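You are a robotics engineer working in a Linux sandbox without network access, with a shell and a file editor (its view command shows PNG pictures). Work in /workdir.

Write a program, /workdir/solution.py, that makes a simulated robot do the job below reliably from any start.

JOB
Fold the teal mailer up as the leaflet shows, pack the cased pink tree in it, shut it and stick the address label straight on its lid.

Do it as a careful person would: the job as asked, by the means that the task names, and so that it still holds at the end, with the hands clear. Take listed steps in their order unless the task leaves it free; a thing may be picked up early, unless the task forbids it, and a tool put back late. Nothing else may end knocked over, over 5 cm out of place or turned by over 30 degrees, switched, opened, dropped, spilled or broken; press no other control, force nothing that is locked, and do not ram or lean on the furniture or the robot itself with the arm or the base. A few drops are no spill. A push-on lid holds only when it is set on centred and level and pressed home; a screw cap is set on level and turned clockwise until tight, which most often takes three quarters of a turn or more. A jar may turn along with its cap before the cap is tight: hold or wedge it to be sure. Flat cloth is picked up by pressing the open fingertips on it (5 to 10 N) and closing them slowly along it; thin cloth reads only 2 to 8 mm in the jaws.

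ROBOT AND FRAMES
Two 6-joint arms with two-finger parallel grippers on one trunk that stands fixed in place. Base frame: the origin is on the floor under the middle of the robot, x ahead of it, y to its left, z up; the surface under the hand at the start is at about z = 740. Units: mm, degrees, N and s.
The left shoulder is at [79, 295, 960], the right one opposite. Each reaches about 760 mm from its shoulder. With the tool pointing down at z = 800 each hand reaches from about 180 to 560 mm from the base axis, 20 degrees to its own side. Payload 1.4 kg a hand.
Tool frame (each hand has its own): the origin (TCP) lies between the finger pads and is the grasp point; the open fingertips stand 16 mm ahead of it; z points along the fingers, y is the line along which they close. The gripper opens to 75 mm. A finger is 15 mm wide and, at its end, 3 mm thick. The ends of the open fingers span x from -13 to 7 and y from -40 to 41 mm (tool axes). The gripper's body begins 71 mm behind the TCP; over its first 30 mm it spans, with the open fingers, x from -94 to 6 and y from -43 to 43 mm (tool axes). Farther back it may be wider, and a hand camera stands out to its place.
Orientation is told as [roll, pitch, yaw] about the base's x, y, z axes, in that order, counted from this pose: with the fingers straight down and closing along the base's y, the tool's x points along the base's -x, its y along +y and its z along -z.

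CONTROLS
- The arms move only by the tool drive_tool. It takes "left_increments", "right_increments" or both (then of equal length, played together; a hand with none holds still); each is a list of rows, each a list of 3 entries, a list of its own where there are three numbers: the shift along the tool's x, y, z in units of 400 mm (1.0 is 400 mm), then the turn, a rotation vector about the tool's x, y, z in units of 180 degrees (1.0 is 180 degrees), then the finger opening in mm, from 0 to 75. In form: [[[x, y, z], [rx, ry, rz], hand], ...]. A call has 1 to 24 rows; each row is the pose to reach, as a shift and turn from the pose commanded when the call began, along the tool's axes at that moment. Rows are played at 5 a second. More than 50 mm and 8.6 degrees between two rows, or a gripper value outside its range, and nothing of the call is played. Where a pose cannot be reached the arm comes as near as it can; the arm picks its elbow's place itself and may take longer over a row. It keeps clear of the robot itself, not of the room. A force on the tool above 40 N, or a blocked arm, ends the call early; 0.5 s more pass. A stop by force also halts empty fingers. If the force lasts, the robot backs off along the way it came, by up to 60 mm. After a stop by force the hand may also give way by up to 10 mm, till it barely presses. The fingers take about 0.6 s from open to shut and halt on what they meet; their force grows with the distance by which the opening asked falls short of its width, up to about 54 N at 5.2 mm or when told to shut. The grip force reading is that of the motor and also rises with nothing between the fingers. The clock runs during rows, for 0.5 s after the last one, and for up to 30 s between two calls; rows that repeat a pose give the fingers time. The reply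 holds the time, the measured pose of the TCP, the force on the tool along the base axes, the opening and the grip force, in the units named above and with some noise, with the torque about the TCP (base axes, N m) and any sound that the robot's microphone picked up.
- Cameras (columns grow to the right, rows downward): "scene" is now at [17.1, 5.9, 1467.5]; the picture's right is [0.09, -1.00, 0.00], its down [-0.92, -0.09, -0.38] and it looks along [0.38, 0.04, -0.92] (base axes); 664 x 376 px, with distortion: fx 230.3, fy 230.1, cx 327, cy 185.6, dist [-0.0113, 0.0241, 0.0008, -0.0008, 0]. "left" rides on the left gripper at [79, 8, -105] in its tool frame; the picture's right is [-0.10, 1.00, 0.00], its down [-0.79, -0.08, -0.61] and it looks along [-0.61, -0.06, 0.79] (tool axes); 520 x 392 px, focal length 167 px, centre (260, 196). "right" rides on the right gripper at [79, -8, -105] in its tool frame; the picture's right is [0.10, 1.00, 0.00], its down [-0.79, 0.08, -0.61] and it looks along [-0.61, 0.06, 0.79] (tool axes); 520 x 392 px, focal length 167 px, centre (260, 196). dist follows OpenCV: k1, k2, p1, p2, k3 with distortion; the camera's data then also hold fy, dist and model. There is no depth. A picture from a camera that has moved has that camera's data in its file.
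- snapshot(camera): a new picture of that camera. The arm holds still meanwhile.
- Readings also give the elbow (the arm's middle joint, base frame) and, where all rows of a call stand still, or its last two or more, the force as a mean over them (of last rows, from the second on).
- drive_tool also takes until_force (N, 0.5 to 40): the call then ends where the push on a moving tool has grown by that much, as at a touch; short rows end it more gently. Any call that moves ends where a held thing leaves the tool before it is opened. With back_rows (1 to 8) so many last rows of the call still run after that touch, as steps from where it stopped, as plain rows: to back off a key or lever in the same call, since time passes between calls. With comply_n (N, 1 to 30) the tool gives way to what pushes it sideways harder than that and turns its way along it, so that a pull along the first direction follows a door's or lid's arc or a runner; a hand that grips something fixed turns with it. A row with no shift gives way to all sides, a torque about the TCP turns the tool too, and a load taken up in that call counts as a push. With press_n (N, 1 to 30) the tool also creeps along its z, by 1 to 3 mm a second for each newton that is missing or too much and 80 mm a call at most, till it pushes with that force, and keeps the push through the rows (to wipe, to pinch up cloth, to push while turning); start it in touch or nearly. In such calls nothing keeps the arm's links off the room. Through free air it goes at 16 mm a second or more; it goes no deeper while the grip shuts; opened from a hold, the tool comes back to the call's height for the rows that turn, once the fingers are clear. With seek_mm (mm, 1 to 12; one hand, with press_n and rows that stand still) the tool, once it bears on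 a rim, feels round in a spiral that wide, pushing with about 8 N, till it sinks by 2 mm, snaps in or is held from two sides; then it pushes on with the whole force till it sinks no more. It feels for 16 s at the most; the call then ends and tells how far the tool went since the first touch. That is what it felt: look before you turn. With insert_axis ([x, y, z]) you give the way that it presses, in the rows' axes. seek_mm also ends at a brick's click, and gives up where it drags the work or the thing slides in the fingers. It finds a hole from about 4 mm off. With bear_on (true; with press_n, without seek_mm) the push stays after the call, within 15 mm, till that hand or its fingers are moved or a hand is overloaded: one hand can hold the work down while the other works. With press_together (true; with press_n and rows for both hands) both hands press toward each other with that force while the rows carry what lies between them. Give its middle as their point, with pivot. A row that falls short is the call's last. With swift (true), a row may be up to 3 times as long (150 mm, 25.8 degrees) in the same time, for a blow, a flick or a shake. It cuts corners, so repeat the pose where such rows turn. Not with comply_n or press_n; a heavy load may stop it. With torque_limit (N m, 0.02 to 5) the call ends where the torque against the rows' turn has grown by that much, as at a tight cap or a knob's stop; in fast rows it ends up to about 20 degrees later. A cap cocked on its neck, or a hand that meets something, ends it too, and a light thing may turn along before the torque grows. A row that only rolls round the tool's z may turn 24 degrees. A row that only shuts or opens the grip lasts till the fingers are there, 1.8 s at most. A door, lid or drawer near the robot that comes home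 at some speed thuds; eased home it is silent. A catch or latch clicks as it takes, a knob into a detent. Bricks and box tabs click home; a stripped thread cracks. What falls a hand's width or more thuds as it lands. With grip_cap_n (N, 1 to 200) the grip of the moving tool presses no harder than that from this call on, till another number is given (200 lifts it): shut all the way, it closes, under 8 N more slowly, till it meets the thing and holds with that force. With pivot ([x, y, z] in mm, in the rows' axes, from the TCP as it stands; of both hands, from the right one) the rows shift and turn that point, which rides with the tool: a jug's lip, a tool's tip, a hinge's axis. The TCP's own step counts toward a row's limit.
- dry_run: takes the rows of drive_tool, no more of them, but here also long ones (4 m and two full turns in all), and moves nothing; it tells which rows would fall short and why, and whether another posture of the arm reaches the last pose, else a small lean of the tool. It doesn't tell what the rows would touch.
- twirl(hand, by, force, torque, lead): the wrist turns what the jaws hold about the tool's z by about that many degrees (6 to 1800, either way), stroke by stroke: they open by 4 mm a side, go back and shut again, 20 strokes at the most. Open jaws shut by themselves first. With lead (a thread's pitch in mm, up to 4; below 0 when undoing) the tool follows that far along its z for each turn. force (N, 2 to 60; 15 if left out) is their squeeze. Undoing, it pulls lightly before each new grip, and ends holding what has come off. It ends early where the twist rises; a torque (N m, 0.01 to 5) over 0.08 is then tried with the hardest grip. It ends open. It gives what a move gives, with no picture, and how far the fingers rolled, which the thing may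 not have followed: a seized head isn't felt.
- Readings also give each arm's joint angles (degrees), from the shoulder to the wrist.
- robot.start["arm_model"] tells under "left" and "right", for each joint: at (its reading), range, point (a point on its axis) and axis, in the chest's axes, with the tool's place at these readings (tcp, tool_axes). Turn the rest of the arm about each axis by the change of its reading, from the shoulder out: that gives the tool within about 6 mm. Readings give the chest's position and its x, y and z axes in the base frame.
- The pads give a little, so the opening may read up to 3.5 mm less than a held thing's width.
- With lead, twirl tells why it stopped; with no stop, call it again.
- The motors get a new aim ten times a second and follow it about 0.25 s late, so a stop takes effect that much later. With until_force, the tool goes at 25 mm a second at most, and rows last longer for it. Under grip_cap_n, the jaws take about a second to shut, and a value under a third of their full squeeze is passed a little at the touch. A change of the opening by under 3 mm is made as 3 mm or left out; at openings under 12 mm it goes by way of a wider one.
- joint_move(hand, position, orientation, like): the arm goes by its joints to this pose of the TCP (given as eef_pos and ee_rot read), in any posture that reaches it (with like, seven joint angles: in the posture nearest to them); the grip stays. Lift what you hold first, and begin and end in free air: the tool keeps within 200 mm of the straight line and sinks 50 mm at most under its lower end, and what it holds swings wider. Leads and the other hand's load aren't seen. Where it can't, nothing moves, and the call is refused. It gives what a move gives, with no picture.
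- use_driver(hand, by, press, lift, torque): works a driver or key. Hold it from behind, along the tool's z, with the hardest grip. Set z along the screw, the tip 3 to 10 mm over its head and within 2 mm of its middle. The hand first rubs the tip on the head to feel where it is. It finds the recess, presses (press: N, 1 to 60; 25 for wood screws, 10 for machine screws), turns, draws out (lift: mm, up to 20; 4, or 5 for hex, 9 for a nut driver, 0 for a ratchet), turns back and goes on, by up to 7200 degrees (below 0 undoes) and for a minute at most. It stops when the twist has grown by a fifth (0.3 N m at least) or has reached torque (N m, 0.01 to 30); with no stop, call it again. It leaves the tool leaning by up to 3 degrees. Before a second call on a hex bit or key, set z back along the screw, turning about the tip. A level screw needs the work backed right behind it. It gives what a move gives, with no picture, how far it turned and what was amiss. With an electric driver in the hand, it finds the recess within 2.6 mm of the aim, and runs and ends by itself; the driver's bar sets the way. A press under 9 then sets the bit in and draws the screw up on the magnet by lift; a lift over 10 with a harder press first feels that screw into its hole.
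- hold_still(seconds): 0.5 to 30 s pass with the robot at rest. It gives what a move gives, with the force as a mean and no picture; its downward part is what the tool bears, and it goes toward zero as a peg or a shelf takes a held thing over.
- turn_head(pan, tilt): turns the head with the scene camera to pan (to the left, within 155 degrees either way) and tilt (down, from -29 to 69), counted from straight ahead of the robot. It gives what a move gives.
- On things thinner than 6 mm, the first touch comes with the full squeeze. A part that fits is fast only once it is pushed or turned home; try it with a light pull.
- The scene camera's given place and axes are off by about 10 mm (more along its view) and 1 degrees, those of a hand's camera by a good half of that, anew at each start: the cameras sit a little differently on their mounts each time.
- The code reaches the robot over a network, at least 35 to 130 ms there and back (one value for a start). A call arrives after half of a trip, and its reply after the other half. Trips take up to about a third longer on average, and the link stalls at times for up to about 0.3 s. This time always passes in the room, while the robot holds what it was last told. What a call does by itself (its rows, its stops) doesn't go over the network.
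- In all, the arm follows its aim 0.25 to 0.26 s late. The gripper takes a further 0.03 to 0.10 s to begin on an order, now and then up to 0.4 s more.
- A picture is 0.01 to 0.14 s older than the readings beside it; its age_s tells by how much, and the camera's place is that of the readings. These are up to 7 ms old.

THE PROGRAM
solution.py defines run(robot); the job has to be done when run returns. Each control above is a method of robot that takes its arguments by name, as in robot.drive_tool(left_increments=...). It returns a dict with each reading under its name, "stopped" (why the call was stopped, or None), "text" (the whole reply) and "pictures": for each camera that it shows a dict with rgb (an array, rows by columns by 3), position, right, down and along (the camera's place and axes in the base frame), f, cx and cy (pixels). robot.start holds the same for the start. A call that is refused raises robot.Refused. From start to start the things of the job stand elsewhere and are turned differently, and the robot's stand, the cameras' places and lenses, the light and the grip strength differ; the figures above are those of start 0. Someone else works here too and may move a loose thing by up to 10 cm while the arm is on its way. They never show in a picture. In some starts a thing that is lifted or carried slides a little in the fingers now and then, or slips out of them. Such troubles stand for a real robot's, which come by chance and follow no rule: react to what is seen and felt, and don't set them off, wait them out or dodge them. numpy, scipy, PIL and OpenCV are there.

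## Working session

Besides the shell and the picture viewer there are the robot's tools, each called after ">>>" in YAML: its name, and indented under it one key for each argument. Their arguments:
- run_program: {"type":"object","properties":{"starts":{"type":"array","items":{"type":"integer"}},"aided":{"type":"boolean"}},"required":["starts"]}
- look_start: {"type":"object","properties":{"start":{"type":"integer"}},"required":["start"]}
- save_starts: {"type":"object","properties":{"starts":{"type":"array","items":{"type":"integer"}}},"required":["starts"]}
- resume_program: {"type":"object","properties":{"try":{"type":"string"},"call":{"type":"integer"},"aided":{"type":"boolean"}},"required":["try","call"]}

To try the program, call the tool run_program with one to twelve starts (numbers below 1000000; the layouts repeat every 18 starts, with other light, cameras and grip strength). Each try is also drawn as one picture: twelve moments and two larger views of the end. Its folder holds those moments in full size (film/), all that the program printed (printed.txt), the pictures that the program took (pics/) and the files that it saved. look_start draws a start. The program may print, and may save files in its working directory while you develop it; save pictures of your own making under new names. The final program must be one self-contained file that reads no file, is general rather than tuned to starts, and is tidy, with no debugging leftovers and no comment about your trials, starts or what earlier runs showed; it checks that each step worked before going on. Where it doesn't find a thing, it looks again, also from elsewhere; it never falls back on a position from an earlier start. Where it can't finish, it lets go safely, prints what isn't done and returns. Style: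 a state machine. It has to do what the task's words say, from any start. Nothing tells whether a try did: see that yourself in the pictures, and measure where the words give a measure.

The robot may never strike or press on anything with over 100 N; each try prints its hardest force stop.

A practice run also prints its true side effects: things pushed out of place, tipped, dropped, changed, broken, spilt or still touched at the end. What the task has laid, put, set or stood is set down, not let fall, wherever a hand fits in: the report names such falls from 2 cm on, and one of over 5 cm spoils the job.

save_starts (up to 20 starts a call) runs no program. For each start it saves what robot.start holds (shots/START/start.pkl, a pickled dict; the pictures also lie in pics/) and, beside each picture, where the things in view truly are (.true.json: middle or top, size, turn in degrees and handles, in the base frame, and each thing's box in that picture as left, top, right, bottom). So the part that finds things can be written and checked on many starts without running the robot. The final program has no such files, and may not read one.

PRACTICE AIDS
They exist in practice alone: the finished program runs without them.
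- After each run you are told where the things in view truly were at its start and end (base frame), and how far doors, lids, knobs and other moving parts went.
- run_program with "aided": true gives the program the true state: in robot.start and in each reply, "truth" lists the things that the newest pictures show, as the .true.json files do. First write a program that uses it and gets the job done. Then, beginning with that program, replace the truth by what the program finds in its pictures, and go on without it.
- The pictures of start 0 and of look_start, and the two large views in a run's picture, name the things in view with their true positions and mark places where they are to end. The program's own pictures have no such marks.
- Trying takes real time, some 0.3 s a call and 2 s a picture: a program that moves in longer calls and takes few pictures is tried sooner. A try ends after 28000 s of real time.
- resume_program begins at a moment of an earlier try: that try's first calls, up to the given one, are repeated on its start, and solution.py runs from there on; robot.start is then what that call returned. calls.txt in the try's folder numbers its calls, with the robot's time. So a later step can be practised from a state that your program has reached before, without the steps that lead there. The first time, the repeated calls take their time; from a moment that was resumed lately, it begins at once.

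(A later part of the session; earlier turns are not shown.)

```bash
cd /workdir; ls; ls src dev; wc -l src/*; cat solution.py; cat dev/build.py
```

```text
dev
pics
runs
shots
solution.py
src
start0
w
dev:
__pycache__
build.py
crop.py
e1.py
e110.py
e2.py
e3.py
e4.py
e5.py
e6.py
ed.py
ex.py
exp_calib.py
h.py
job.py
kin.py
lib0.py
m.sh
mall.sh
mk.py
model.py
mont.py
ms.py
rs.py
see.py
show.sh
survey.py
t1.py
t10.py
t11.py
t12.py
t13.py
t14.py
t15.py
t16.py
t17.py
t18.py
t19.py
t2.py
t20.py
t21.py
t22.py
t23.py
t24.py
t25.py
t26.py
t27.py
t28.py
t29.py
t3.py
t30.py
t31.py
t32.py
t33.py
t34.py
t35.py
t36.py
t37.py
t38.py
t39.py
t4.py
t40.py
t41.py
t42.py
t43.py
t5.py
t50.py
t51.py
t52.py
t53.py
t54.py
t55.py
t56.py
t57.py
t58.py
t59.py
t6.py
t60.py
t61.py
t62.py
t63.py
t64.py
t65.py
t66.py
t67.py
t68.py
t69.py
t7.py
t8.py
t9.py
top.py
vis0.py
wire.py
x1.py
x10.py
x11.py
x12.py
x13.py
x14.py
x15.py
x16.py
x17.py
x18.py
x19.py
x2.py
x20.py
x21.py
x22.py
x23.py
x24.py
x3.py
x4.py
x5.py
x6.py
x7.py
x8.py
x9.py
y1.py
y2.py

src:
__pycache__
a_geom.py
b_mailer.py
c_sight.py
d_belief.py
dd_room.py
e_body.py
f_plan.py
g_paths.py
h_hands.py
head.txt
i_case.py
j_mover.py
k_label.py
l_job.py
      0 src/__pycache__
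    228 src/a_geom.py
    102 src/b_mailer.py
    311 src/c_sight.py
    103 src/d_belief.py
    193 src/dd_room.py
    354 src/e_body.py
    225 src/f_plan.py
    301 src/g_paths.py
    325 src/h_hands.py
      7 src/head.txt
    123 src/i_case.py
    210 src/j_mover.py
     80 src/k_label.py
    300 src/l_job.py
   2862 total
import sys; sys.path.insert(0,'/workdir/dev')
from job import run
"join the sources into one self-contained solution.py"
import re,sys
ORDER='a_geom b_mailer c_sight d_belief dd_room e_body f_plan g_paths h_hands j_mover i_case k_label l_job'.split()
imports,parts=set(),[]
for m in ORDER:
    lines=open(f'/workdir/src/{m}.py').read().split('\n')
    body=[]
    for l in lines:
        if re.match(r'(import|from) ',l):
            if l.split()[1] not in ORDER: imports.add(l)
        else: body.append(l)
    parts.append('\n'.join(body).strip('\n'))
def merged(ls):
    plain=sorted(l for l in ls if l.startswith('import')); froms={}
    for l in ls:
        if l.startswith('from'):
            m,n=re.match(r'from (\S+) import (.*)',l).groups(); froms.setdefault(m,set()).update(n.split(', '))
    return plain+[f"from {m} import {', '.join(sorted(n))}" for m,n in sorted(froms.items())]
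third=[l for l in imports if re.search(r'cv2|numpy|scipy',l)]
head=open('/workdir/src/head.txt').read().strip('\n')
text=head+'\n\n'+'\n'.join(merged(imports-set(third)))+'\n\n'+'\n'.join(merged(third))+'\n\n'+'\n\n\n'.join(parts)+'\n'
open(sys.argv[1] if len(sys.argv)>1 else '/workdir/solution.py','w').write(text); print(len(text.split('\n')),'lines')wc: src/__pycache__: Is a directory
```

```bash
cd /workdir/src; cat head.txt l_job.py
```

```text
"""Folds the teal mailer, packs the cased pink tree, shuts the lid and sticks the address label on it.

A model of the mailer's creased blank is fitted to the pictures. That gives its place and every crease
angle, and it shows how the soft arms truly stand. For each fold the program chooses a hand, a way to turn
it and a place on the table that leave enough room, and afterwards it looks whether the fold has taken.
The state machine at the end of the file lists the steps.
"""
from collections import Counter
from functools import partial
from k_label import *

# ---------------------------------------------------------------------------
# The state machine
# ---------------------------------------------------------------------------

SHUT = {'lid': 90.5, 'back': 90.5, 'tuck': 89, 'left wing': 89, 'right wing': 89}


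def on_side(side, angles):
    """Crease angles that are written for the left side, by their names on this one."""
    return {PANELS[SAME_SIDE[side][INDEX[name]]].name: angle for name, angle in angles.items()}


class State:
    """A state's work tells whether it has succeeded; then the next state follows. Otherwise the machine stays,
    or goes back to do the states named in `redo` once more, until the state's tries are used up."""

    def __init__(self, name, work, tries=7, redo=(), optional=False):
        self.name, self.work, self.tries, self.redo, self.optional = name, work, tries, redo, optional


class Fold(State):
    """A hand acts along a path until the first crease of those that it leaves bent has come far enough
    (with `watched`, the sum of so many). Firm creases stay as they are from then on."""

    def __init__(self, name, makers, act, leaves, enough, side=None, holds=(), any_hand=False, watched=1, firm=False,
                 **more):
        super().__init__(name, self.fold, **more)
        self.makers, self.act, self.leaves, self.enough = makers, act, leaves, enough
        self.sides, self.holds, self.any_hand = [side] if side else list(SIDE), holds, any_hand
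        self.watched, self.firm = watched, firm

    def outcome(self, side=None):
        return on_side(side or self.sides[0], self.leaves)

    def reached(self, folds):
        return sum(folds[INDEX[name]] for name in list(self.outcome())[:self.watched]) >= self.enough

    def options(self, folds):
        paths = [(side, make(folds[SAME_SIDE[side]])) for side in self.sides for make in self.makers]
        return [Option(hand, side, path, folds, self.holds) for side, path in paths if path
                for hand in (SIDE if self.any_hand else [side])]

    def fold(self, job):
        belief = job.belief
        if self.reached(belief.folds) and self.name not in job.redo:
            return True
        job.redo.discard(self.name)
        plan = job.arrange(lambda: self.options(belief.folds), job.outlook())
        hoped = self.outcome(plan.side)
        before = {name: belief.fold(name) for name in hoped}
        bends = plan.path.folds.max(0)[SAME_SIDE[plan.side]]
        sprung = {name: max(before[name], rest_angle(bends[INDEX[name]])) for name in hoped}
        if not self.firm:
            crease = PANELS[SAME_SIDE[plan.side][plan.path.crease]].name
            hoped[crease] = min(hoped[crease], sprung[crease])
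        job.doubts = [before, {name: (before[name] + hoped[name]) / 2 for name in hoped}, sprung, hoped]
        if plan.holder:
            job.hold(plan.holder)
        try:
            felt = self.act(job, plan)
        except Trouble:
            job.shunned.append(plan.local[1])
            raise
        for name, angle in (sprung if felt is False else hoped).items():
            belief.expect_fold(name, angle, 1 if felt else 6)
        belief.expect_box(job.drift(plan.holder) @ belief.box if plan.holder else None, 2, 1.2)
        guesses = [] if felt else job.doubts[:3] + job.doubts[3:] * (felt is False)
        job.look(plan.hand, guesses=guesses)
        if plan.holder:
            with suppress(Trouble):
                job.park(plan.hand)
            job.leave(plan.holder)
        if self.firm and felt is not False and self.reached(belief.folds):
            guesses = []
            for name, angle in hoped.items():
                belief.lock_fold(name, angle)
        job.review(guesses)
        job.doubts = []
        return self.reached(belief.folds)


class Job(Labeller):
    def __init__(self, robot):
        super().__init__(robot)
        self.index, self.failures, self.doubts, self.redo = 0, Counter(), [], set()

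    def run(self):
        while self.index < len(STATES):
            state = STATES[self.index]
            try:
                worked = state.work(self)
            except Trouble as trouble:
                print(f'{state.name}: {trouble}')
                worked = False
                self.recover()
            if not worked:
                self.failures[state.name] += 1
                self.mishaps.append(spot(self.belief.box))
            spent = self.failures[state.name] >= state.tries
            if worked or spent and state.optional:
                self.index, self.shunned, self.mishaps = self.index + 1, [], []
            elif spent:
                print('Not done:', '; '.join(state.name for state in STATES[self.index:]))
                return
            elif state.redo:
                self.index, self.redo = [state.name for state in STATES].index(state.redo[0]), set(state.redo)
        print('The mailer is folded, packed, shut and labelled.')

    def recover(self):
        """Let go, first with the hand that presses less, and see how things stand."""
        for hand in sorted(SIDE, key=lambda hand: -self.arms[hand].force[2]):
            self.back_off(hand)
            with suppress(Trouble):
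                self.park(hand)
        self.belief.expect_box(None, 6, 4)
        with suppress(Trouble):
            self.review(self.doubts)
        self.doubts = []

    def outlook(self):
        """The options of the next few folds, for the creases as they will then stand."""
        folds = self.belief.folds
        for i, state in enumerate(STATES[self.index:self.index + 6]):
            if isinstance(state, Fold) and not state.reached(folds):
                if i:
                    yield state.options(folds)
                folds = creased(folds, **state.outcome())

    def mount_cameras(self):
        """Find where the hands' cameras sit."""
        for hand, s in SIDE.items():
            arm, best = self.arms[hand], 0
            for y, pitch in ((250, -45), (150, -25), (330, -10)):
                if best < 0.8:
                    self.travel(hand, posed((420, s * y, 1020), pitch=pitch))
                    shots = []
                    for gap in (0, 40, 75):
                        self.grip(hand, gap)
                        shots.append((self.snapshot(hand), arm.opening))
                    mount, share = fit_mount(arm.given_mount, shots)
                    if share > best:
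                        arm.mount, best = mount, share
            self.park(hand)
            if best < 0.5:
                return False
        return True

    def survey(self):
        """Find the mailer, and look at it from many sides, which shows how the arms truly stand."""
        view, camera = self.overview()
        self.room = Room(view, camera)
        self.belief.expect_box(find_mailer(view, camera, self.belief.folds, self.both_arms()), 8, 4)
        if not self.look(views={'scene': view}).good:
            return False
        middle = apply(self.belief.box, (30, 0, 0))
        for hand, s in SIDE.items():
            for x, y, z, yaw, pitch, roll in ((20, 60, 150, -20, -10, 0), (-20, 60, 110, -80, -15, 20),
                                              (0, 30, 100, -80, -15, -25), (20, 40, 90, 30, -10, -20),
                                              (30, 0, 80, -20, -30, 25), (-40, 90, 90, -120, 0, 0)):
                poses = posed(middle + (x, s * y, z) + grid((0, 50, 100), (0, s * 70), (0, 40)), s * yaw, pitch, s * roll)
                q = self.belief.joints(hand, poses)
                fine = (joint_margin(q) > 5) & (self.clearance(hand, q, 75).min(-1) > 15)
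                if fine.any():
                    self.travel(hand, poses[fine.argmax()], 75)
                    self.look(hand)
            self.park(hand)
        self.review()
        self.room = Room(*self.overview())
        for name in FINDERS:
            if getattr(self.room, name) is None:
                self.seek(name)
        return self.room.tree is not None and self.room.feeder is not None

    def clear_table(self):
        """Set the case aside, if that makes room for the work."""
        if self.room.tree is None and not self.seek('tree'):
            return False
        places = self.lay_bys()
        self.set_aside(places[self.remoteness(places) > self.remoteness(self.room.tree) + 50])
        return True

    def seat_side(self, side):
        """A side that has closed without a click is pressed home."""
        if not self.belief.locked[INDEX[f'{side} inner']]:
            plan = self.arrange(lambda: [Option(hand, side, side_press(self.folds(side)), self.belief.folds)
                                         for hand in SIDE])
            if self.press_home(plan):
                for name, angle in on_side(side, CLOSED_SIDE).items():
                    self.belief.lock_fold(name, angle)
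            self.belief.expect_box(None, 2, 1)
            self.review()
        return self.belief.locked[INDEX[f'{side} inner']]

    def packed(self):
        view, camera = self.overview()
        near = spot(self.belief.box @ PACKED) + grid(*2 * [np.arange(-24, 25, 8)], (-10, 0, 10, 170, 180, 190))
        return TREE_IN_MAILER.find(Tints(view), camera, near) is not None

    def pack(self):
        """A case that will not go in from where it lies is first brought to a handier place."""
        if not self.packed():
            if not self.seek('tree'):
                return False
            if len(self.mishaps) in (2, 4):
                places = self.lay_bys()
                self.set_aside(places[np.argsort(norm(places[:, :2, 3] - HANDY))])
            path = partial(case_path, target=PACKED)
            self.arrange(lambda: self.deliveries('tree', path, 2, self.belief.folds), self.outlook())
            self.move_case(self.belief.box @ PACKED)
            self.belief.expect_box(None, 2, 1)
            self.review()
        self.room.tree = None
        return self.packed()

    def line_up(self):
        """Once it is shut the mailer cannot be steered, so it has to lie well for the label too."""
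        def jobs():
            shut = creased(self.belief.folds, **SHUT)
            return STATES[self.index + 1].options(self.belief.folds), self.deliveries('feeder', label_path, 3, shut)

        def fine():
            return all(self.cast(options, self.belief.box, -0.5) for options in jobs())

        if not fine():
            first, second = jobs()
            self.bring(self.best_spot(first, [second]))
        return fine()

    def label_on_lid(self):
        view, camera = self.overview()
        near = spot(self.belief.box @ STUCK) + grid(*2 * [np.arange(-32, 33, 8)], np.arange(-20, 21, 10))
        return LABEL_ON_LID.find(Tints(view), camera, near) is not None

    def label(self):
        if not self.label_on_lid():
            seen = self.see_label()
            if seen is None:
                self.seek('feeder')
                return False
            self.room.feeder = seen
            plan = self.errand('feeder', label_path)
            if plan is None:
                raise Trouble('no hand can bring the label')
            self.take_label(plan)
            self.lay_label(plan)
        return self.label_on_lid()

    def smooth(self):
        folds = self.belief.folds
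        plan = self.cast([Option(hand, 'left', dab_path(folds), folds) for hand in SIDE], self.belief.box, -2)
        if plan is None:
            return False
        self.dab(plan)
        self.review()
        return self.label_on_lid()


def back_rolls(last):
    """A maker for rolls of the back wall up to an angle, while that is a gain."""
    return lambda folds: back_roll(folds, last) if rest_angle(last) > folds[INDEX['back']] + 12 else None


ANY_HOLD = [partial(fingertip_hold, gap=gap) for gap in (64, 44, 0)] + [front_hold]
CLOSED_SIDE = {'left inner': 100, 'left top': 80, 'left outer': 89.6, 'left front ear': 89.5, 'left back ear': 89.5,
               'front': 89, 'back': 85.5}
STATES = [
    State('find where the cameras sit', Job.mount_cameras, tries=2),
    State('survey the table', Job.survey),
    State('make room', Job.clear_table, tries=3, optional=True),
    *[Fold(f'lift the {side} edge', [side_pinch], Job.pinch, {'left inner': 24}, 14, side) for side in SIDE],
    Fold('crease the front wall', [front_pinch], Job.pinch, {'front': 40}, 31, holds=ANY_HOLD),
    Fold('raise the front wall', [front_roll], Job.roll, {'front': 79}, 66),
    Fold('crease the back wall', [back_pinch], Job.pinch, {'back': 12}, 8, holds=ANY_HOLD),
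    Fold('raise the back wall', [back_rolls(last) for last in (138, 126, 114)], partial(Job.roll, stiffness=3.4),
         {'back': 74, 'lid': 3, 'left wing': 5}, 52, holds=ANY_HOLD),
    *[Fold(f'fold in the {side} {wall} ear', [partial(ear_poke, wall=wall)], partial(Job.poke, stiffness=1.7),
           {f'left {wall} ear': 79}, 66, side, ANY_HOLD) for side in SIDE for wall in ('back', 'front')],
    *[state for side in SIDE for state in (
        Fold(f'crease the top of the {side} side', [top_roll], Job.roll_top,
             {'left top': 52, 'left inner': 20, 'left outer': 24}, 54, side, [front_hold], watched=2),
        Fold(f'close the {side} side', [side_close], Job.close_side, CLOSED_SIDE, 92, side, [side_hold], firm=True),
        State(f'press the {side} side home', partial(Job.seat_side, side=side), redo=[f'close the {side} side']))],
    State('pack the tree', Job.pack),
    Fold('bend the tuck flap', [tuck_poke], partial(Job.poke, stiffness=3.5), {'tuck': 70}, 52, holds=[wing_hold],
         firm=True),
    *[Fold(f'bend the {side} wing', [wing_poke], partial(Job.poke, stiffness=3), {'left wing': 87}, 76, side,
           [tuck_hold], firm=True) for side in SIDE],
    State('line the mailer up', Job.line_up, tries=3, optional=True),
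    Fold('shut the lid', [lid_close], Job.close_lid, SHUT, 82, firm=True,
         redo=['bend the left wing', 'bend the right wing']),
    State('lay the label on the lid', Job.label),
    State('press the label down', Job.smooth)]


def run(robot):
    Job(robot).run()
```

```bash
cd /workdir/src; cat h_hands.py
```

```text
from g_paths import *

# ---------------------------------------------------------------------------
# Single actions of the hands
# ---------------------------------------------------------------------------

NOBODY = (np.array([[0, 0, 1e4]]), np.zeros(1))
LEVEL = np.array([1, 1, 0])
FOLLOWED = 0.8   # share of a dragging fingertip's way that the card follows


def bending(angles):
    """The share of a full bend's moment that a crease takes on its way from the first of these angles."""
    return (np.maximum(angles - angles[0], 0) / (140 - angles[0])) ** 0.7


class Hands(Body):
    def folds(self, side):
        """The crease angles, with that side named left."""
        return self.belief.folds[SAME_SIDE[side]]

    def park(self, hand):
        """Take a hand out of the way. There, in free air, it shows whether its command is still known."""
        pose = posed((320, 420 * SIDE[hand], 1000), -25 * SIDE[hand], -20)
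        for _ in range(2):
            if norm((self.aim(hand) - pose)[:3, 3]) > 10:
                self.travel(hand, pose)
            if abs(self.arms[hand].goal - self.arms[hand].q).max() > 1.5:
                self.arms[hand].adopt()

    def park_both(self):
        """One arm may be in the other's way."""
        with suppress(Trouble):
            self.park('left')
        self.park('right')
        self.park('left')

    def approach(self, plan, within=1.0):
        """Go to the first pose of a plan, and look from there to place the hand exactly."""
        self.travel(plan.hand, plan.poses[0], plan.path.gaps[0])
        if not self.look(plan.hand).good and not self.look('scene').good:
            raise Trouble('the mailer is not as it should be')
        self.arms[plan.hand].contact = plan.contact
        plan.refresh()
        self.settle(plan.hand, plan.poses[0], within)

    def follow(self, plan, first, last, gap=None, **options):
        gap = plan.path.gaps[first:last] if gap is None else gap
        return self.go(plan.hand, plan.poses[first:last], gap, **options)

    def bear(self, hand, newtons):
        self.go(hand, self.aim(hand), force=pressing(newtons), rest=1)

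    def withdraw(self, hand, distance=30):
        self.go(hand, self.aim(hand) @ shift(0, 0, -distance))

    def hold(self, plan):
        """Hold the mailer, by a grip on its card or with the fingertips."""
        if np.ptp(plan.path.gaps):
            self.take_card(plan)
            self.follow(plan, 2, 3, gap=0, pace=8, turn=3)
            self.expect_wall(plan, -1, 2)
        else:
            self.approach(plan, 4)
            self.follow(plan, 1, 2, pace=8)
        self.bear(plan.hand, plan.path.press)
        plan.place = self.tool(plan.hand)

    def leave(self, plan):
        """End a hold."""
        if np.ptp(plan.path.gaps):
            self.release(plan)
            self.expect_wall(plan, 0, 5)
        else:
            self.let_go(plan.hand)

    def expect_wall(self, plan, stage, sigma):
        """A wall that a hold brings upright stands as at a stage of it."""
        wall = plan.path.crease
        if not self.belief.locked[wall]:
            self.belief.expect_fold(PANELS[wall].name, plan.path.folds[stage, wall], sigma)

    def back_off(self, hand):
        """Whatever a hand was doing at the card, take its push off, open it and draw it back."""
        arm = self.arms[hand]
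        if self.clearance(hand, arm.q, arm.opening)[:2].min() < 15:
            with suppress(Trouble):
                self.go(hand, self.tool(hand), sliding=True)
                self.grip(hand, arm.opening + 24 * (arm.opening > 1), rest=2, grip_cap_n=200)
                self.go(hand, self.aim(hand) @ shift(0, 0, -45), sliding=True, pace=10)

    def lag(self, hand, direction):
        """How far the tool trails its aim along a direction, and the push that would make up for it."""
        arm = self.arms[hand]
        lag = (apply(self.aim(hand), arm.contact) - apply(self.tool(hand), arm.contact)) @ direction
        lever = levers(hand, arm.q, apply(arm.measured, arm.contact)) @ direction
        return lag, lag / (1e3 * lever ** 2 @ (1 / STIFFNESS + np.radians(FLEX)))

    def braced(self, hand, poses, gap, force, holder, **options):
        """Move a tool. The hand on a holder's plan, if there is one, pushes back; where the mailer gives way
        all the same, the tool goes after it."""
        if not holder:
            return self.go(hand, poses, gap, force, sliding=True, **options)
        stroke, other = Stroke(self.drift(holder) @ poses, gap, force), holder.hand
        brace = Stroke(len(stroke.poses) * [self.aim(other)],
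                       force=pressing(holder.path.press) - holder.path.lever * LEVEL * force)
        self.move({other: brace, hand: stroke}, sliding=True, **options)

    def drift(self, holder):
        """How the mailer has given way under the hand that holds it."""
        return shift(holder.path.lever * LEVEL * (apply(self.tool(holder.hand), PAD) - apply(holder.place, PAD)))

    def strive(self, hand, poses, gaps, pushes, limit=8.0, ways=None, holder=None, bias=0):
        """Follow poses against about these forces along the way; push more or less as the tool trails or leads.
        Returns how far it trails at the end."""
        arm, extra = self.arms[hand], 0.0
        if ways is None:
            ways = unit(np.diff(apply(np.concatenate([[self.aim(hand)], poses]), arm.contact), axis=0))
        steps = list(zip(poses, np.broadcast_to(gaps, len(poses)), np.broadcast_to(pushes, len(poses)), ways))
        for i, (pose, gap, push, way) in enumerate(steps):
            for _ in range(4):
                force = np.clip(push + extra, -1, limit)
                self.braced(hand, pose, gap, force * way + bias, holder, pace=10, turn=4, rest=1)
                lag, missing = self.lag(hand, way)
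                extra = np.clip(extra + 0.8 * missing, -1 - push, limit - push)
                if lag < (4.5 if i < len(steps) - 1 else 1.2) or force == limit:
                    break
        return lag

    def drag(self, plans, boxes):
        """Slide the mailer through these poses under a fingertip of each hand. The tips slip a little,
        so each part of the way begins with a look."""
        for plan in plans:
            self.hold(plan)
        for i, box in enumerate([*boxes, boxes[-1], boxes[-1]]):
            start, strokes = self.belief.box, {}
            miss = spot(inv(start) @ box)
            tips = np.array([apply(self.tool(plan.hand), TIP) for plan in plans])
            for plan, way in zip(plans, (carry(box @ inv(start), tips) - tips) / FOLLOWED):
                pose = shift(way) @ nudge(vec(0, 0, 0, 0, 0, miss[2]), apply(self.aim(plan.hand), TIP))
                force = plan.path.press * (0.5 * way / max(norm(way), 8) - (0, 0, 1))
                strokes[plan.hand] = Stroke([self.aim(plan.hand), pose @ self.aim(plan.hand)], force=force)
            if (i >= len(boxes) and norm(miss * (1, 1, 2.5)) < 7
                    or not all(self.can_take(hand, s.poses[1], s.forces[1]) for hand, s in strokes.items())):
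                break
            try:
                self.move(strokes, pace=10, turn=3, rest=1)
            finally:
                moved = tips + FOLLOWED * (np.array([apply(self.tool(plan.hand), TIP) for plan in plans]) - tips)
                turn = wrap(atand(*(moved[1] - moved[0])[1::-1]) - atand(*(tips[1] - tips[0])[1::-1]))
                self.belief.expect_box(shift(moved.mean(0)) @ spin(0, 0, turn) @ shift(-tips.mean(0)) @ start, 4, 2.5)
            if not self.look('scene').good and not self.look(*SIDE).good:
                break
        for plan in plans:
            self.let_go(plan.hand)
        self.belief.expect_box(None, 2, 1)

    def let_go(self, hand, height=15):
        """Take the push off a fingertip where it is, and lift it."""
        here = self.tool(hand)
        self.go(hand, [here, shift(0, 0, height) @ here], rest=1)

    def take_card(self, plan):
        """Shut the fingers on the card at a plan's second pose."""
        self.approach(plan, 2)
        self.follow(plan, 1, 2, pace=10, rest=1)
        self.follow(plan, 1, 2, gap=12, sliding=True, grip_cap_n=45)
        self.follow(plan, 1, 2, gap=0, sliding=True, rest=4)
        if not 1 < self.arms[plan.hand].opening < 9:
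            raise Trouble('the fingers have missed the card')

    def release(self, plan):
        """Let go of the card, and draw the hand off it the way it came."""
        hand = plan.hand
        self.go(hand, self.tool(hand))
        self.grip(hand, plan.path.gaps[0], rest=2, grip_cap_n=200)
        self.go(hand, self.aim(hand) @ inv(plan.local[1]) @ plan.local[0])

    def steer(self, plan, boxes):
        """Slide the mailer through these poses by its front wall."""
        self.take_card(plan)
        hold = inv(self.belief.box) @ plan.poses[2]
        self.go(plan.hand, boxes @ hold, pace=15, turn=4, rest=1)
        self.settle(plan.hand)
        self.belief.expect_box(boxes[-1], 4, 3)
        self.release(plan)

    def pinch(self, plan):
        """Crease a flat panel, so that its edge stands off the table. The jaws close with a small, steady force."""
        hand, arm, path = plan.hand, self.arms[plan.hand], plan.path
        shove = (self.belief.box @ MIRROR[plan.side])[:3, :3] @ path.shove
        across = np.sign(shove @ plan.poses[3, :3, 1]) * plan.poses[:, :3, 1]
        forces = pressing(path.press) + norm(shove) * across
        self.approach(plan, 9)
        self.settle(hand, plan.poses[1])
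        self.follow(plan, 2, 3)
        self.bear(hand, path.press)
        self.grip(hand, path.gaps[-1], rest=4, grip_cap_n=7)
        self.braced(hand, plan.poses[3], None, forces[3], plan.holder)
        self.grip(hand, path.gaps[-1], rest=3, grip_cap_n=7 + 0.6 * norm(shove))
        for i in range(4, len(forces)):
            self.braced(hand, plan.poses[i], path.gaps[-1], forces[i], plan.holder, turn=2.5)
            if i < 7 and arm.opening < path.gaps[-1] + 1.5 and norm(shove) > 4:
                break
        else:
            self.wait(3)
        self.braced(hand, self.tool(hand), None, (0, 0, 0), plan.holder)
        self.grip(hand, 75, rest=1, grip_cap_n=200)
        self.go(hand, [shift(0, 0, 10) @ self.tool(hand), plan.poses[0]])

    def roll(self, plan, stiffness=0):
        """Take a panel between the fingers, bend it over, bring it back to its rest and let go.
        The stiffness is the force that a full bend takes at the plan's point of contact."""
        hand, angles = plan.hand, plan.path.folds[:, plan.path.crease]
        top = angles.argmax() + 1
        self.take_card(plan)
        if stiffness:
            self.strive(hand, plan.poses[2:top], 0, stiffness * bending(angles[2:top]))
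        else:
            self.follow(plan, 2, top, gap=0, force=pressing(plan.path.press), pace=15, turn=4)
        self.wait(10)
        self.follow(plan, top, -1, gap=0, pace=15, turn=4)
        self.grip(hand, plan.path.gaps[-1], grip_cap_n=200)
        self.follow(plan, -1, None)

    def poke(self, plan, stiffness):
        """Push a panel round with a fingertip, and ease it back."""
        holder, angles = plan.holder, plan.path.folds[:, plan.path.crease]
        ways = self.tangents(plan, PANELS[plan.path.crease].name)
        self.approach(plan, 2)
        self.strive(plan.hand, plan.poses[1:], 0, stiffness * bending(angles[1:]), 2 * stiffness, ways[1:], holder)
        self.wait(3)
        self.braced(plan.hand, plan.poses[angles > rest_angle(angles[-1]) - 15][::-1], 0, (0, 0, 0), holder, pace=10)
        self.withdraw(plan.hand, 35)

    def tangents(self, plan, crease):
        """For each stage, the way in which the end of a wall moves as it rises."""
        i = INDEX[crease]
        normals = np.array([folded(folds)[i, :3, 2] for folds in plan.path.folds])
        return normals @ (self.belief.box @ MIRROR[plan.side])[:3, :3].T

    def roll_top(self, plan):
        hand, ways = plan.hand, self.tangents(plan, 'left outer')
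        self.approach(plan, 9)
        self.settle(hand, plan.poses[1])
        self.look(hand)
        self.follow(plan, 2, 5, pace=8, rest=1)
        self.follow(plan, 5, 6, gap=0, rest=3, grip_cap_n=200)
        if not 1 < self.arms[hand].opening < 9:
            raise Trouble('the fingers have missed the side')
        self.follow(plan, 6, 10, gap=0, force=pressing(plan.path.press), pace=10, turn=4)
        self.wait(10)
        self.follow(plan, 10, 12, gap=0, pace=10, turn=4)
        self.strive(hand, plan.poses[12:15], 0, 1.5, 4, ways[12:15])
        self.follow(plan, 15, 16, gap=0, pace=10, turn=4)
        self.grip(hand, plan.path.gaps[-1])
        self.follow(plan, -1, None)

    def close_side(self, plan):
        """Tells if the tabs have clicked home."""
        hand, gaps, ways = plan.hand, plan.path.gaps, self.tangents(plan, 'left outer')
        inward, down, extra, clicks = ways[6], pressing(1), 0.0, self.clicks

        def reach(stage, gap, force, rest=2):
            self.braced(hand, plan.poses[stage], gap, force, plan.holder, pace=8, turn=4, rest=rest)

        self.approach(plan)
        self.follow(plan, 1, 3, pace=10, grip_cap_n=25)
        self.strive(hand, plan.poses[3:7], 75, 1.8, 4, ways[3:7], plan.holder)
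        for i in (7, 8):
            reach(i, gaps[i], 1.2 * inward)
        for i, push in zip(range(9, 13), (1, 2, 2.5, 2.5)):
            for attempt in range(4):
                gap = gaps[i - 1] if attempt == 0 and i > 9 else gaps[i]
                reach(i, gap, 0.8 * inward + (push + extra) * down)
                lag, missing = self.lag(hand, down)
                extra = np.clip(extra + 0.8 * missing, -push, 8)
                if lag < 3 and gap == gaps[i]:
                    break
            if lag > 14:
                raise Trouble('the side is jammed')
        for squeeze in (14, 10, 18):
            reach(13, 22, 2 * down)
            self.grip(hand, 0, rest=6, grip_cap_n=20)
            reach(14, 0, 0 * down, 4)
            if self.clicks == clicks and self.arms[hand].opening < 13:
                self.grip(hand, 0, rest=4, grip_cap_n=squeeze)
                reach(15, 0, 16 * down)
                reach(16, 0, 19 * down, 3)
            if self.clicks > clicks:
                break
            self.go(hand, self.tool(hand), 22, sliding=True)
        self.go(hand, self.tool(hand), sliding=True)
        gap = 24 if self.clicks > clicks else 66
        self.grip(hand, 24, rest=2, grip_cap_n=200)
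        self.braced(hand, [plan.poses[15], plan.poses[17], shift(0, 0, gap) @ plan.poses[17]], (24, gap, gap),
                    (0, 0, 0), plan.holder, pace=10)
        return self.clicks > clicks

    def press_home(self, plan):
        """Press ever harder on a side whose tabs stand in their slots; tells if they have clicked."""
        clicks = self.clicks
        self.approach(plan)
        self.follow(plan, 1, 2, pace=8, rest=1)
        for share in (0.3, 0.6, 0.8, 1):
            if self.clicks == clicks:
                self.bear(plan.hand, share * plan.path.press)
        self.let_go(plan.hand)
        return self.clicks > clicks

    def close_lid(self, plan):
        hand, gaps, ways = plan.hand, plan.path.gaps, self.tangents(plan, 'lid')
        inward = np.cross(ways, self.belief.box[:3, 1])
        self.approach(plan, 9)
        self.settle(hand, plan.poses[1])
        self.strive(hand, plan.poses[2:5], gaps[2:5], (2, 3.5, 4.5), 9, inward[2:5])
        for i, push in zip(range(5, 10), (3.5, 2.8, 2, 1.2, 0.8)):
            self.strive(hand, plan.poses[i:i + 1], gaps[i], 1.3, 5, ways[i:i + 1], bias=push * inward[i])
        for i in (10, 11):
            self.follow(plan, i, i + 1, force=2.5 * ways[i], sliding=True, pace=5, turn=4, rest=1)
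        for share in (0.4, 1):
            self.follow(plan, 12, 13, force=pressing(share * plan.path.press), pace=5, rest=2)
        self.wait(10)
        self.follow(plan, 12, 13, rest=1)
        self.follow(plan, 13, None, pace=5)
```

```bash
cd /workdir/src; cat g_paths.py
```

```text
from f_plan import *

# ---------------------------------------------------------------------------
# The paths that fold the mailer
# ---------------------------------------------------------------------------

OVERBEND = 138.0   # card keeps about six tenths of a bend, so a wall bent this far stands nearly upright
PACKED = shift(0, 0, CARD) @ spin(0, 0, 90)   # the case in the mailer


def rest_angle(bend):
    """Where a crease comes to rest after a bend."""
    return max(0.64 * (bend - 10), 0)


def renewable(maker):
    """The path can be made again for other crease angles."""
    def make(folds, *rest, **named):
        path = maker(folds, *rest, **named)
        path.renew = lambda folds: maker(folds, *rest, **named)
        return path
    return make


def finger_corner(side, gap):
    return HEEL + (0, side * 0.52 * gap, 0)


def choices(*options):
    return grid(*options).T


def pinch_path(folds, point, yaw, inner, width, run_up, crease, touching, pitch, shove):
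    """One finger presses `run_up` short of a point of a crease, the other takes the edge `width` beyond it.
    The hand rolls over and the edge rises with it, while the pressing finger slides into the crease.
    `inner` is the side of the tool that the pressing finger is on. A crease that is still flat is the hardest:
    it wants the whole fingertip against the edge, so a small pitch, and the arm shoves the edge in."""
    def stage(roll, height=0, slack=0):
        short = np.interp(roll, (16, 36), (run_up, 0))
        gap = (width * cosd(rest) + short + slack - 3) / 1.04
        place = shift(np.add(point, (0, 0, height + 2.5 * sind(roll))))
        pose = place @ posed(short * inward, yaw, pitch, -inner * roll, finger_corner(inner, gap))
        return pose, gap, creased(folds, **{crease: max(roll, 0) + rest})

    rest, inward = folds[INDEX[crease]], apply(spin(0, 0, yaw), (0, inner, 0))
    return Path([stage(-2.5, height, 7) for height in (40, 6, 0)]
                + [stage(roll) for roll in (-2.5, 4, 10, 16, 22, 29, 36)] + [stage(47, slack=-4)], touching,
                bias=-pitch * (0.15 if rest < 6 else 0.01), contact=finger_corner(inner, width),
                press=2 * [0] + 9 * [16], shove=inward * (shove if rest < 6 else 2.5))


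PITCHES = (-1, -5, -10, -17, -25, -35)


def front_pinch(folds):
    along, pitch = choices((-40, 30, 70), PITCHES[:4 if folds[INDEX['front']] < 6 else None])
    return pinch_path(folds, vec(-59, along, CARD), -90, 1, 57.6, 16, 'front',
                      ('bottom', 'front', 'left front ear', 'right front ear'), pitch, 8)


def back_pinch(folds):
    """The outer finger stands in the notch between an ear and a wing."""
    return pinch_path(folds, (61.9, 105, CARD), -86, -1, 50.8, 14, 'back',
                      ('left outer', 'bottom', 'back', 'left back ear', 'left wing'), np.array(PITCHES), 8)


def side_pinch(folds):
    return pinch_path(folds, (-10, 153, CARD), 0, -1, 55.5, 8, 'left inner', ('left outer', 'left top', 'left inner'),
                      np.array(PITCHES), 2.5)


@renewable
def front_roll(folds):
    """The hand takes the raised front wall and turns with it."""
    def stage(wall, depth, gap, lead=0, back_off=0):
        state = creased(folds, front=wall)
        hold = posed(vec(-59 - depth, along, CARD / 2), -90, pitch, 90 - lead) @ shift(0, 0, -back_off)
        return frame_of('front', state) @ hold, gap, state

    along, pitch = choices((-50, -25, 25, 50, 70), (5, -5, -15, -25, -35, -45))
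    rest = folds[INDEX['front']]
    lead = np.clip(75 - rest, 0, 36)
    return Path([stage(rest, 44, 30, lead, 30), stage(rest, 44, 30, lead)]
                + [stage(a, 38, 3) for a in np.linspace(rest + lead, OVERBEND, 8)]
                + [stage(a, 38, 3) for a in np.linspace(OVERBEND, 86, 5)[1:]] + [stage(86, 38, 30, 0, 45)],
                ('front', 'left front ear', 'right front ear'), press=2)


@renewable
def back_roll(folds, last=OVERBEND):
    """The hand takes a wing and carries the lid round the back wall's crease, so that the lid stays straight."""
    pitch, bend = choices(np.arange(-15, -80, -5), (0, 12, 25))

    def stage(angle, back_off, gap):
        state = creased(folds, back=angle)
        wing = nudge(vec(0, 0, 0, bend * np.clip((90 - angle) / 60, 0, 1), 0, 0), (0, 76.5, CARD / 2))
        hold = posed((186, 100, CARD / 2), -90, pitch, -90)
        return frame_of('lid', state) @ shift(-back_off * hold[:, :3, 2]) @ wing @ hold, gap, state

    rest = folds[INDEX['back']]
    crease = apply(inv(stage(90, 0, 3)[0]), (59, 85, 59))
    return Path([stage(rest, 50, 36), stage(rest, 0, 36)]
                + [stage(a, 0, 3) for a in np.linspace(rest, last, 12)]
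                + [stage(a, 0, 3) for a in np.linspace(last, 0.62 * last, 6)[1:]] + [stage(0.62 * last, 50, 36)],
                ('left wing', 'lid', 'tuck'), bias=bend / 10 + (OVERBEND - last) / 4, contact=crease)


def poke_path(folds, name, point, last, inset=0):
    """A fingertip pushes a panel round its crease, and may move in toward it by `inset`."""
    def stage(angle, away):
        state = creased(folds, **{name: angle})
        M = frame_of(name, state)
        return poking(apply(M, (point[0], point[1] - inset * min(angle / 60, 1), -away)), M[:3, 2]), 0, state

    rest = folds[INDEX[name]]
    angles = np.linspace(rest, last, int((last - rest) / 19) + 2)
    return Path([stage(rest, 14)] + [stage(a, 0) for a in angles], free=True)


def ear_poke(folds, wall, last=138):
    """The push is low on the ear, where it hardly leans the wall."""
    return poke_path(folds, f'left {wall} ear', (75 if wall == 'back' else -75, 124), last)


SIDE_PANELS = ('left outer', 'left top', 'left inner', 'left front ear', 'left back ear')


def top_roll(folds):
    """The side's narrow top bends only if it is clamped. One finger slides under the inner wall as far as the
    top's crease; the hand bends that crease over, and then raises the side."""
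    along, pitch = choices((-45, -35, -25, -15), (-10, -16, -22, -28))

    def slide(y, z, gap):
        return posed(vec(along, y, z), 0, pitch, -58, finger_corner(1, gap)), gap, folds

    def clamp(outer, top, gap=3, back_off=0):
        state = creased(folds, left_outer=outer, left_top=top, left_inner=0)
        hold = posed(vec(along, 146.6 + back_off, CARD / 2), 0, pitch, -90, HEEL)
        return frame_of('left top', state) @ hold, gap, state

    return Path([slide(228, 16, 34), slide(212, 5, 34), slide(185, 4, 30), slide(162, 3.5, 16), slide(147, 3.5, 9)]
                + [clamp(*angles) for angles in ((3, 29), (3, 50), (2, 72), (1, 95), (0, 115), (3, 93), (15, 76),
                                                 (30, 68), (45, 62), (58, 56), (32, 60))]
                + [clamp(32, 60, 24, 70)], SIDE_PANELS, snug=9, press=6 * [0] + 4 * [7] + 7 * [0])


@renewable
def side_close(folds):
    """The open hand straddles the side, leaning out, and its outer finger brings the outer wall upright.
    The inner finger then takes the inner wall round and down; leaning in, the hand seats the tabs."""
    along, pitch = choices((-5, -20, 10), (0, -10, -20, -30, -40))

    def stage(outer, lean=42, gap=75, depth=11, bend=None, clear=0):
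        state = creased(folds, back=88, left_outer=outer, **({'left_top': 80, 'left_inner': bend} if bend else {}))
        slope = max(outer, 48)
        point = vec(along, 89.5 + 58 * cosd(outer) - depth * cosd(slope) + clear,
                    max(1.3 + 58 * sind(outer) - depth * sind(slope), 3))
        return posed(point, 0, pitch, -lean, finger_corner(1, gap)), gap, state

    rest = folds[INDEX['left outer']]
    start = stage(rest, clear=9)
    return Path([(start[0] @ shift(0, 0, -75), *start[1:]), start] + [stage(a) for a in np.linspace(rest, 90, 5)]
                + [stage(90, *rest) for rest in ((42, 48), (20, 46, 12, 10), (0, 46, 14, 30), (0, 39, 27, 52),
                                                 (0, 29, 36, 70), (-8, 20, 38, 86, 4), (-8, 14, 38, 100, 4),
                                                 (8, 10, 34, 100), (0, 9, 26, 100), (-14, 9, 26, 100, 3),
                                                 (0, 24, -15, 100))],
                SIDE_PANELS, snug=4, contact=finger_corner(1, 48), press=15 * [0] + [16, 16, 0])


def side_press(folds):
    """The shut fingers stand across the top of a closed side."""
    yaw, pitch, roll = choices((90, -90), (-10, -4, 4, 10), np.arange(-40, 41, 10))
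    return Path([(posed((0, 83, WALL + z), yaw, pitch, roll), 0, folds) for z in (25, 1)], SIDE_PANELS,
                bias=abs(pitch) / 5 + abs(roll) / 20, press=(0, 24))


@renewable
def wing_hold(folds, sweep):
    """The hand takes the lid across the crease of a flat wing, clear of the tuck flap's way."""
    along, flip, slant = choices((180, 192, 204), (1, -1), (30, 40, 50, 60, 70))
    take = frame_of('lid', folds) @ posed(vec(along, 64, CARD / 2), -90 * flip, -slant * flip, -90 * flip)
    return Path([(take @ shift(0, 0, -75), 34, folds), (take, 34, folds), (take, 3, folds)], ('lid', 'left wing'),
                bias=-along / 30, press=4, sweep=sweep, contact=PAD)


@renewable
def tuck_hold(folds, sweep):
    """The hand takes the tuck flap, which keeps the lid from leaning."""
    along, flip, pitch = choices((-35, -15, 10), (1, -1), np.arange(-48, 49, 12))
    clear, take = (frame_of('tuck', folds) @ posed(vec(x, along, CARD / 2), -90 * flip, pitch, -90 * flip)
                   for x in (305, 245))
    return Path([(clear, 30, folds), (take, 30, folds), (take, 3, folds)], ['tuck'],
                bias=along / 15 + abs(pitch) / 40, press=5, sweep=sweep, contact=PAD, lever=0.5)


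def tuck_poke(folds, last=110):
    """The tuck flap is bent no more than needed: its spring against the front wall keeps the lid shut."""
    return poke_path(folds, 'tuck', (274, -20), last)


def wing_poke(folds, last=155):
    """A wing has to stand square by itself, or it catches on the side as the lid comes down."""
    return poke_path(folds, 'left wing', (180, 117), last, 5)


@renewable
def lid_close(folds):
    """One finger goes down behind the lid while the other draws the tuck flap in. Held so, the lid is turned
    until the flap is behind the front wall; the finger on the lid then presses it home."""
    along, flip, pitch = choices((-35, -10, 15), (1, -1), (-40, -28, -15, -3, 12))

    def stage(depth, gap, clear, lean, lid, tuck):
        state = creased(folds, lid=lid, tuck=tuck)
        pose = posed(vec(231.5 - depth, along, -clear), -90 * flip, pitch, -flip * (90 + lean), HEEL)
        return frame_of('lid', state) @ pose @ shift(0, -0.52 * gap * flip, 0), gap, state

    def drawn(tuck, lid, clear=0, lean=20, reach=30):
        """The front fingertip is on the flap, `reach` from its crease."""
        across = CARD / 2 * (1 - cosd(tuck)) + reach * sind(tuck) + clear
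        depth = across * sind(lean) / cosd(lean) - reach * cosd(tuck) - CARD / 2 * sind(tuck)
        return stage(depth, across / cosd(lean) / 1.04, clear, lean, lid, tuck)

    lid, tuck = folds[INDEX['lid']], folds[INDEX['tuck']]
    touch = drawn(tuck, lid, 4)
    return Path([(touch[0] @ shift(0, 0, -back), *touch[1:]) for back in (60, 10)]
                + [drawn(tuck + share * (110 - tuck), lid, clear) for share, clear in ((0.35, 4), (0.7, 3), (1, 0))]
                + [drawn(110, angle) for angle in np.linspace(lid, 69, 6)[1:]]
                + [stage(*rest) for rest in ((23, 44, 0, 42, 72, 100), (23, 62, 0, 70, 76, 99), (23, 64, 0, 84, 90, 90),
                                             (23, 64, 45, 84, 90, 90))],
                ('lid', 'tuck'), bias=abs(pitch) / 40 + abs(along) / 30, contact=PAD, snug=2, press=10)


def hold_path(folds, points, touching, press, lean=52, count=1, sweep=None, gap=0):
    """The fingertips come down on one of the points and stay there for `count` stages."""
    turns = posed((0, 0, 0), *choices(range(0, 360, 15), range(-50, 51, 10)), at=np.zeros(3)) if gap else TURNS[::3]
    turns = turns[turns[:, 2, 2] < -cosd(lean)]
    poses = np.concatenate([poking(np.array(point), np.array([0, 0, -1.0]), turns) for point in points])
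    if gap:
        tips = carry(poses, TIP + grid([0], (-gap / 2 - 6, gap / 2 + 6), [0])) * (1, 1, 0)
        poses = poses[card_distance(folded(folds), tips, [PANELS[INDEX[name]] for name in touching]).min(0).max(1) < 1]
    if len(poses):
        return Path([(shift(0, 0, 12) @ poses, gap, folds)] + count * [(poses, gap, folds)], touching, press=press,
                    sweep=sweep)


@renewable
def handle_path(folds, count=2, press=0, sweep=None):
    """The hand takes the raised front wall from above, and keeps it upright until `count` stages are over."""
    along, flip, pitch = choices((-50, -38, -26, 26, 38, 55), (1, -1), (-50, -42, -34, -24, -10, 5, 20, 35))
    upright = creased(folds, front=90)
    take, keep = (frame_of('front', state) @ posed(vec(-93, along, CARD / 2), -90 * flip, pitch, 90 * flip)
                  for state in (folds, upright))
    above = shift(52 * frame_of('front', folds)[:3, :3] @ (-1, 0, 0)) @ take
    return Path([(above, 26, folds), (take, 26, folds)] + (count - 1) * [(keep, 3, upright)],
                ['front'] + [ear for ear in ('left front ear', 'right front ear') if folds[INDEX[ear]] < 20],
                bias=abs(pitch + 10) / 40, press=press, sweep=sweep, contact=PAD)


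def front_hold(folds, sweep):
    if folds[INDEX['front']] > 60 and not sweep.moves[INDEX['front']]:
        return handle_path(folds, press=9, sweep=sweep)


@renewable
def ear_hold(folds, sweep):
    """The hand takes a back ear from above and sets it on the bottom, which brings the back wall upright."""
    flip, pitch = choices((1, -1), np.arange(-64, 65, 8))
    upright = creased(folds, back=90)
    take, keep = (frame_of('left back ear', state) @ posed(vec(90, 118, CARD / 2), -90 * flip, pitch, -90 * flip)
                  for state in (folds, upright))
    return Path([(take @ shift(0, 0, -45), 26, folds), (take, 26, folds), (keep, 3, upright)],
                ['left back ear'], press=9, sweep=sweep, contact=PAD)


def side_hold(folds, sweep):
    """A side only closes over ears that lie level, so a back wall that leans out has to be held up."""
    return (ear_hold if folds[INDEX['back']] < 74 else front_hold)(folds, sweep)


def fingertip_hold(folds, sweep, gap=0, press=15):
    """Fingertips press on a panel that lies flat. Only spread ones keep the mailer from turning."""
    points, moves = [(0, -45, CARD), (0, 45, CARD)], sweep.moves
    for side, s in SIDE.items():
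        if folds[INDEX[f'{side} outer']] < 8 and not moves[INDEX[f'{side} inner']]:
            points += [(x, y * s, CARD) for x, y in ((-20, 115), (20, 115), (0, 112), (0, 132), (-15, 137))]
    touching = [p.name for p, m, angle in zip(PANELS, moves, folds)
                if not m and angle < 8 and p.name.endswith(('bottom', 'outer'))]
    return hold_path(folds, points, touching, press, sweep=sweep, gap=gap)


def case_path(folds, origin, target):
    """The hand comes down on the tree's case, and sets it down elsewhere. Its pitch stays as it is;
    a roll or a skew that it needs for reach goes, since the case settles between the pads."""
    flip, pitch, roll, along, skew, turn = choices((0, 180), np.arange(-40, 41, 10), (0, -12, 12, -22, 22, -30, 30),
                                                   (0, -18, 18), (0, -12, 12), (0, 180))
    middle = vec(along, 0, 25 + abs(roll) / 5)
    take = origin @ posed(middle, flip + skew, pitch, roll, at=PAD)
    put = target @ spin(0, 0, turn) @ posed(middle, flip, pitch, at=PAD)
    return Path([(take @ shift(0, 0, -70), 75, folds), (take, 75, folds), (put, 63, folds),
                 (shift(0, 0, 75) @ put, 63, folds)],
                bias=abs(pitch) / 20 + (abs(roll) + abs(along) / 2 + abs(skew)) / 3)
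```

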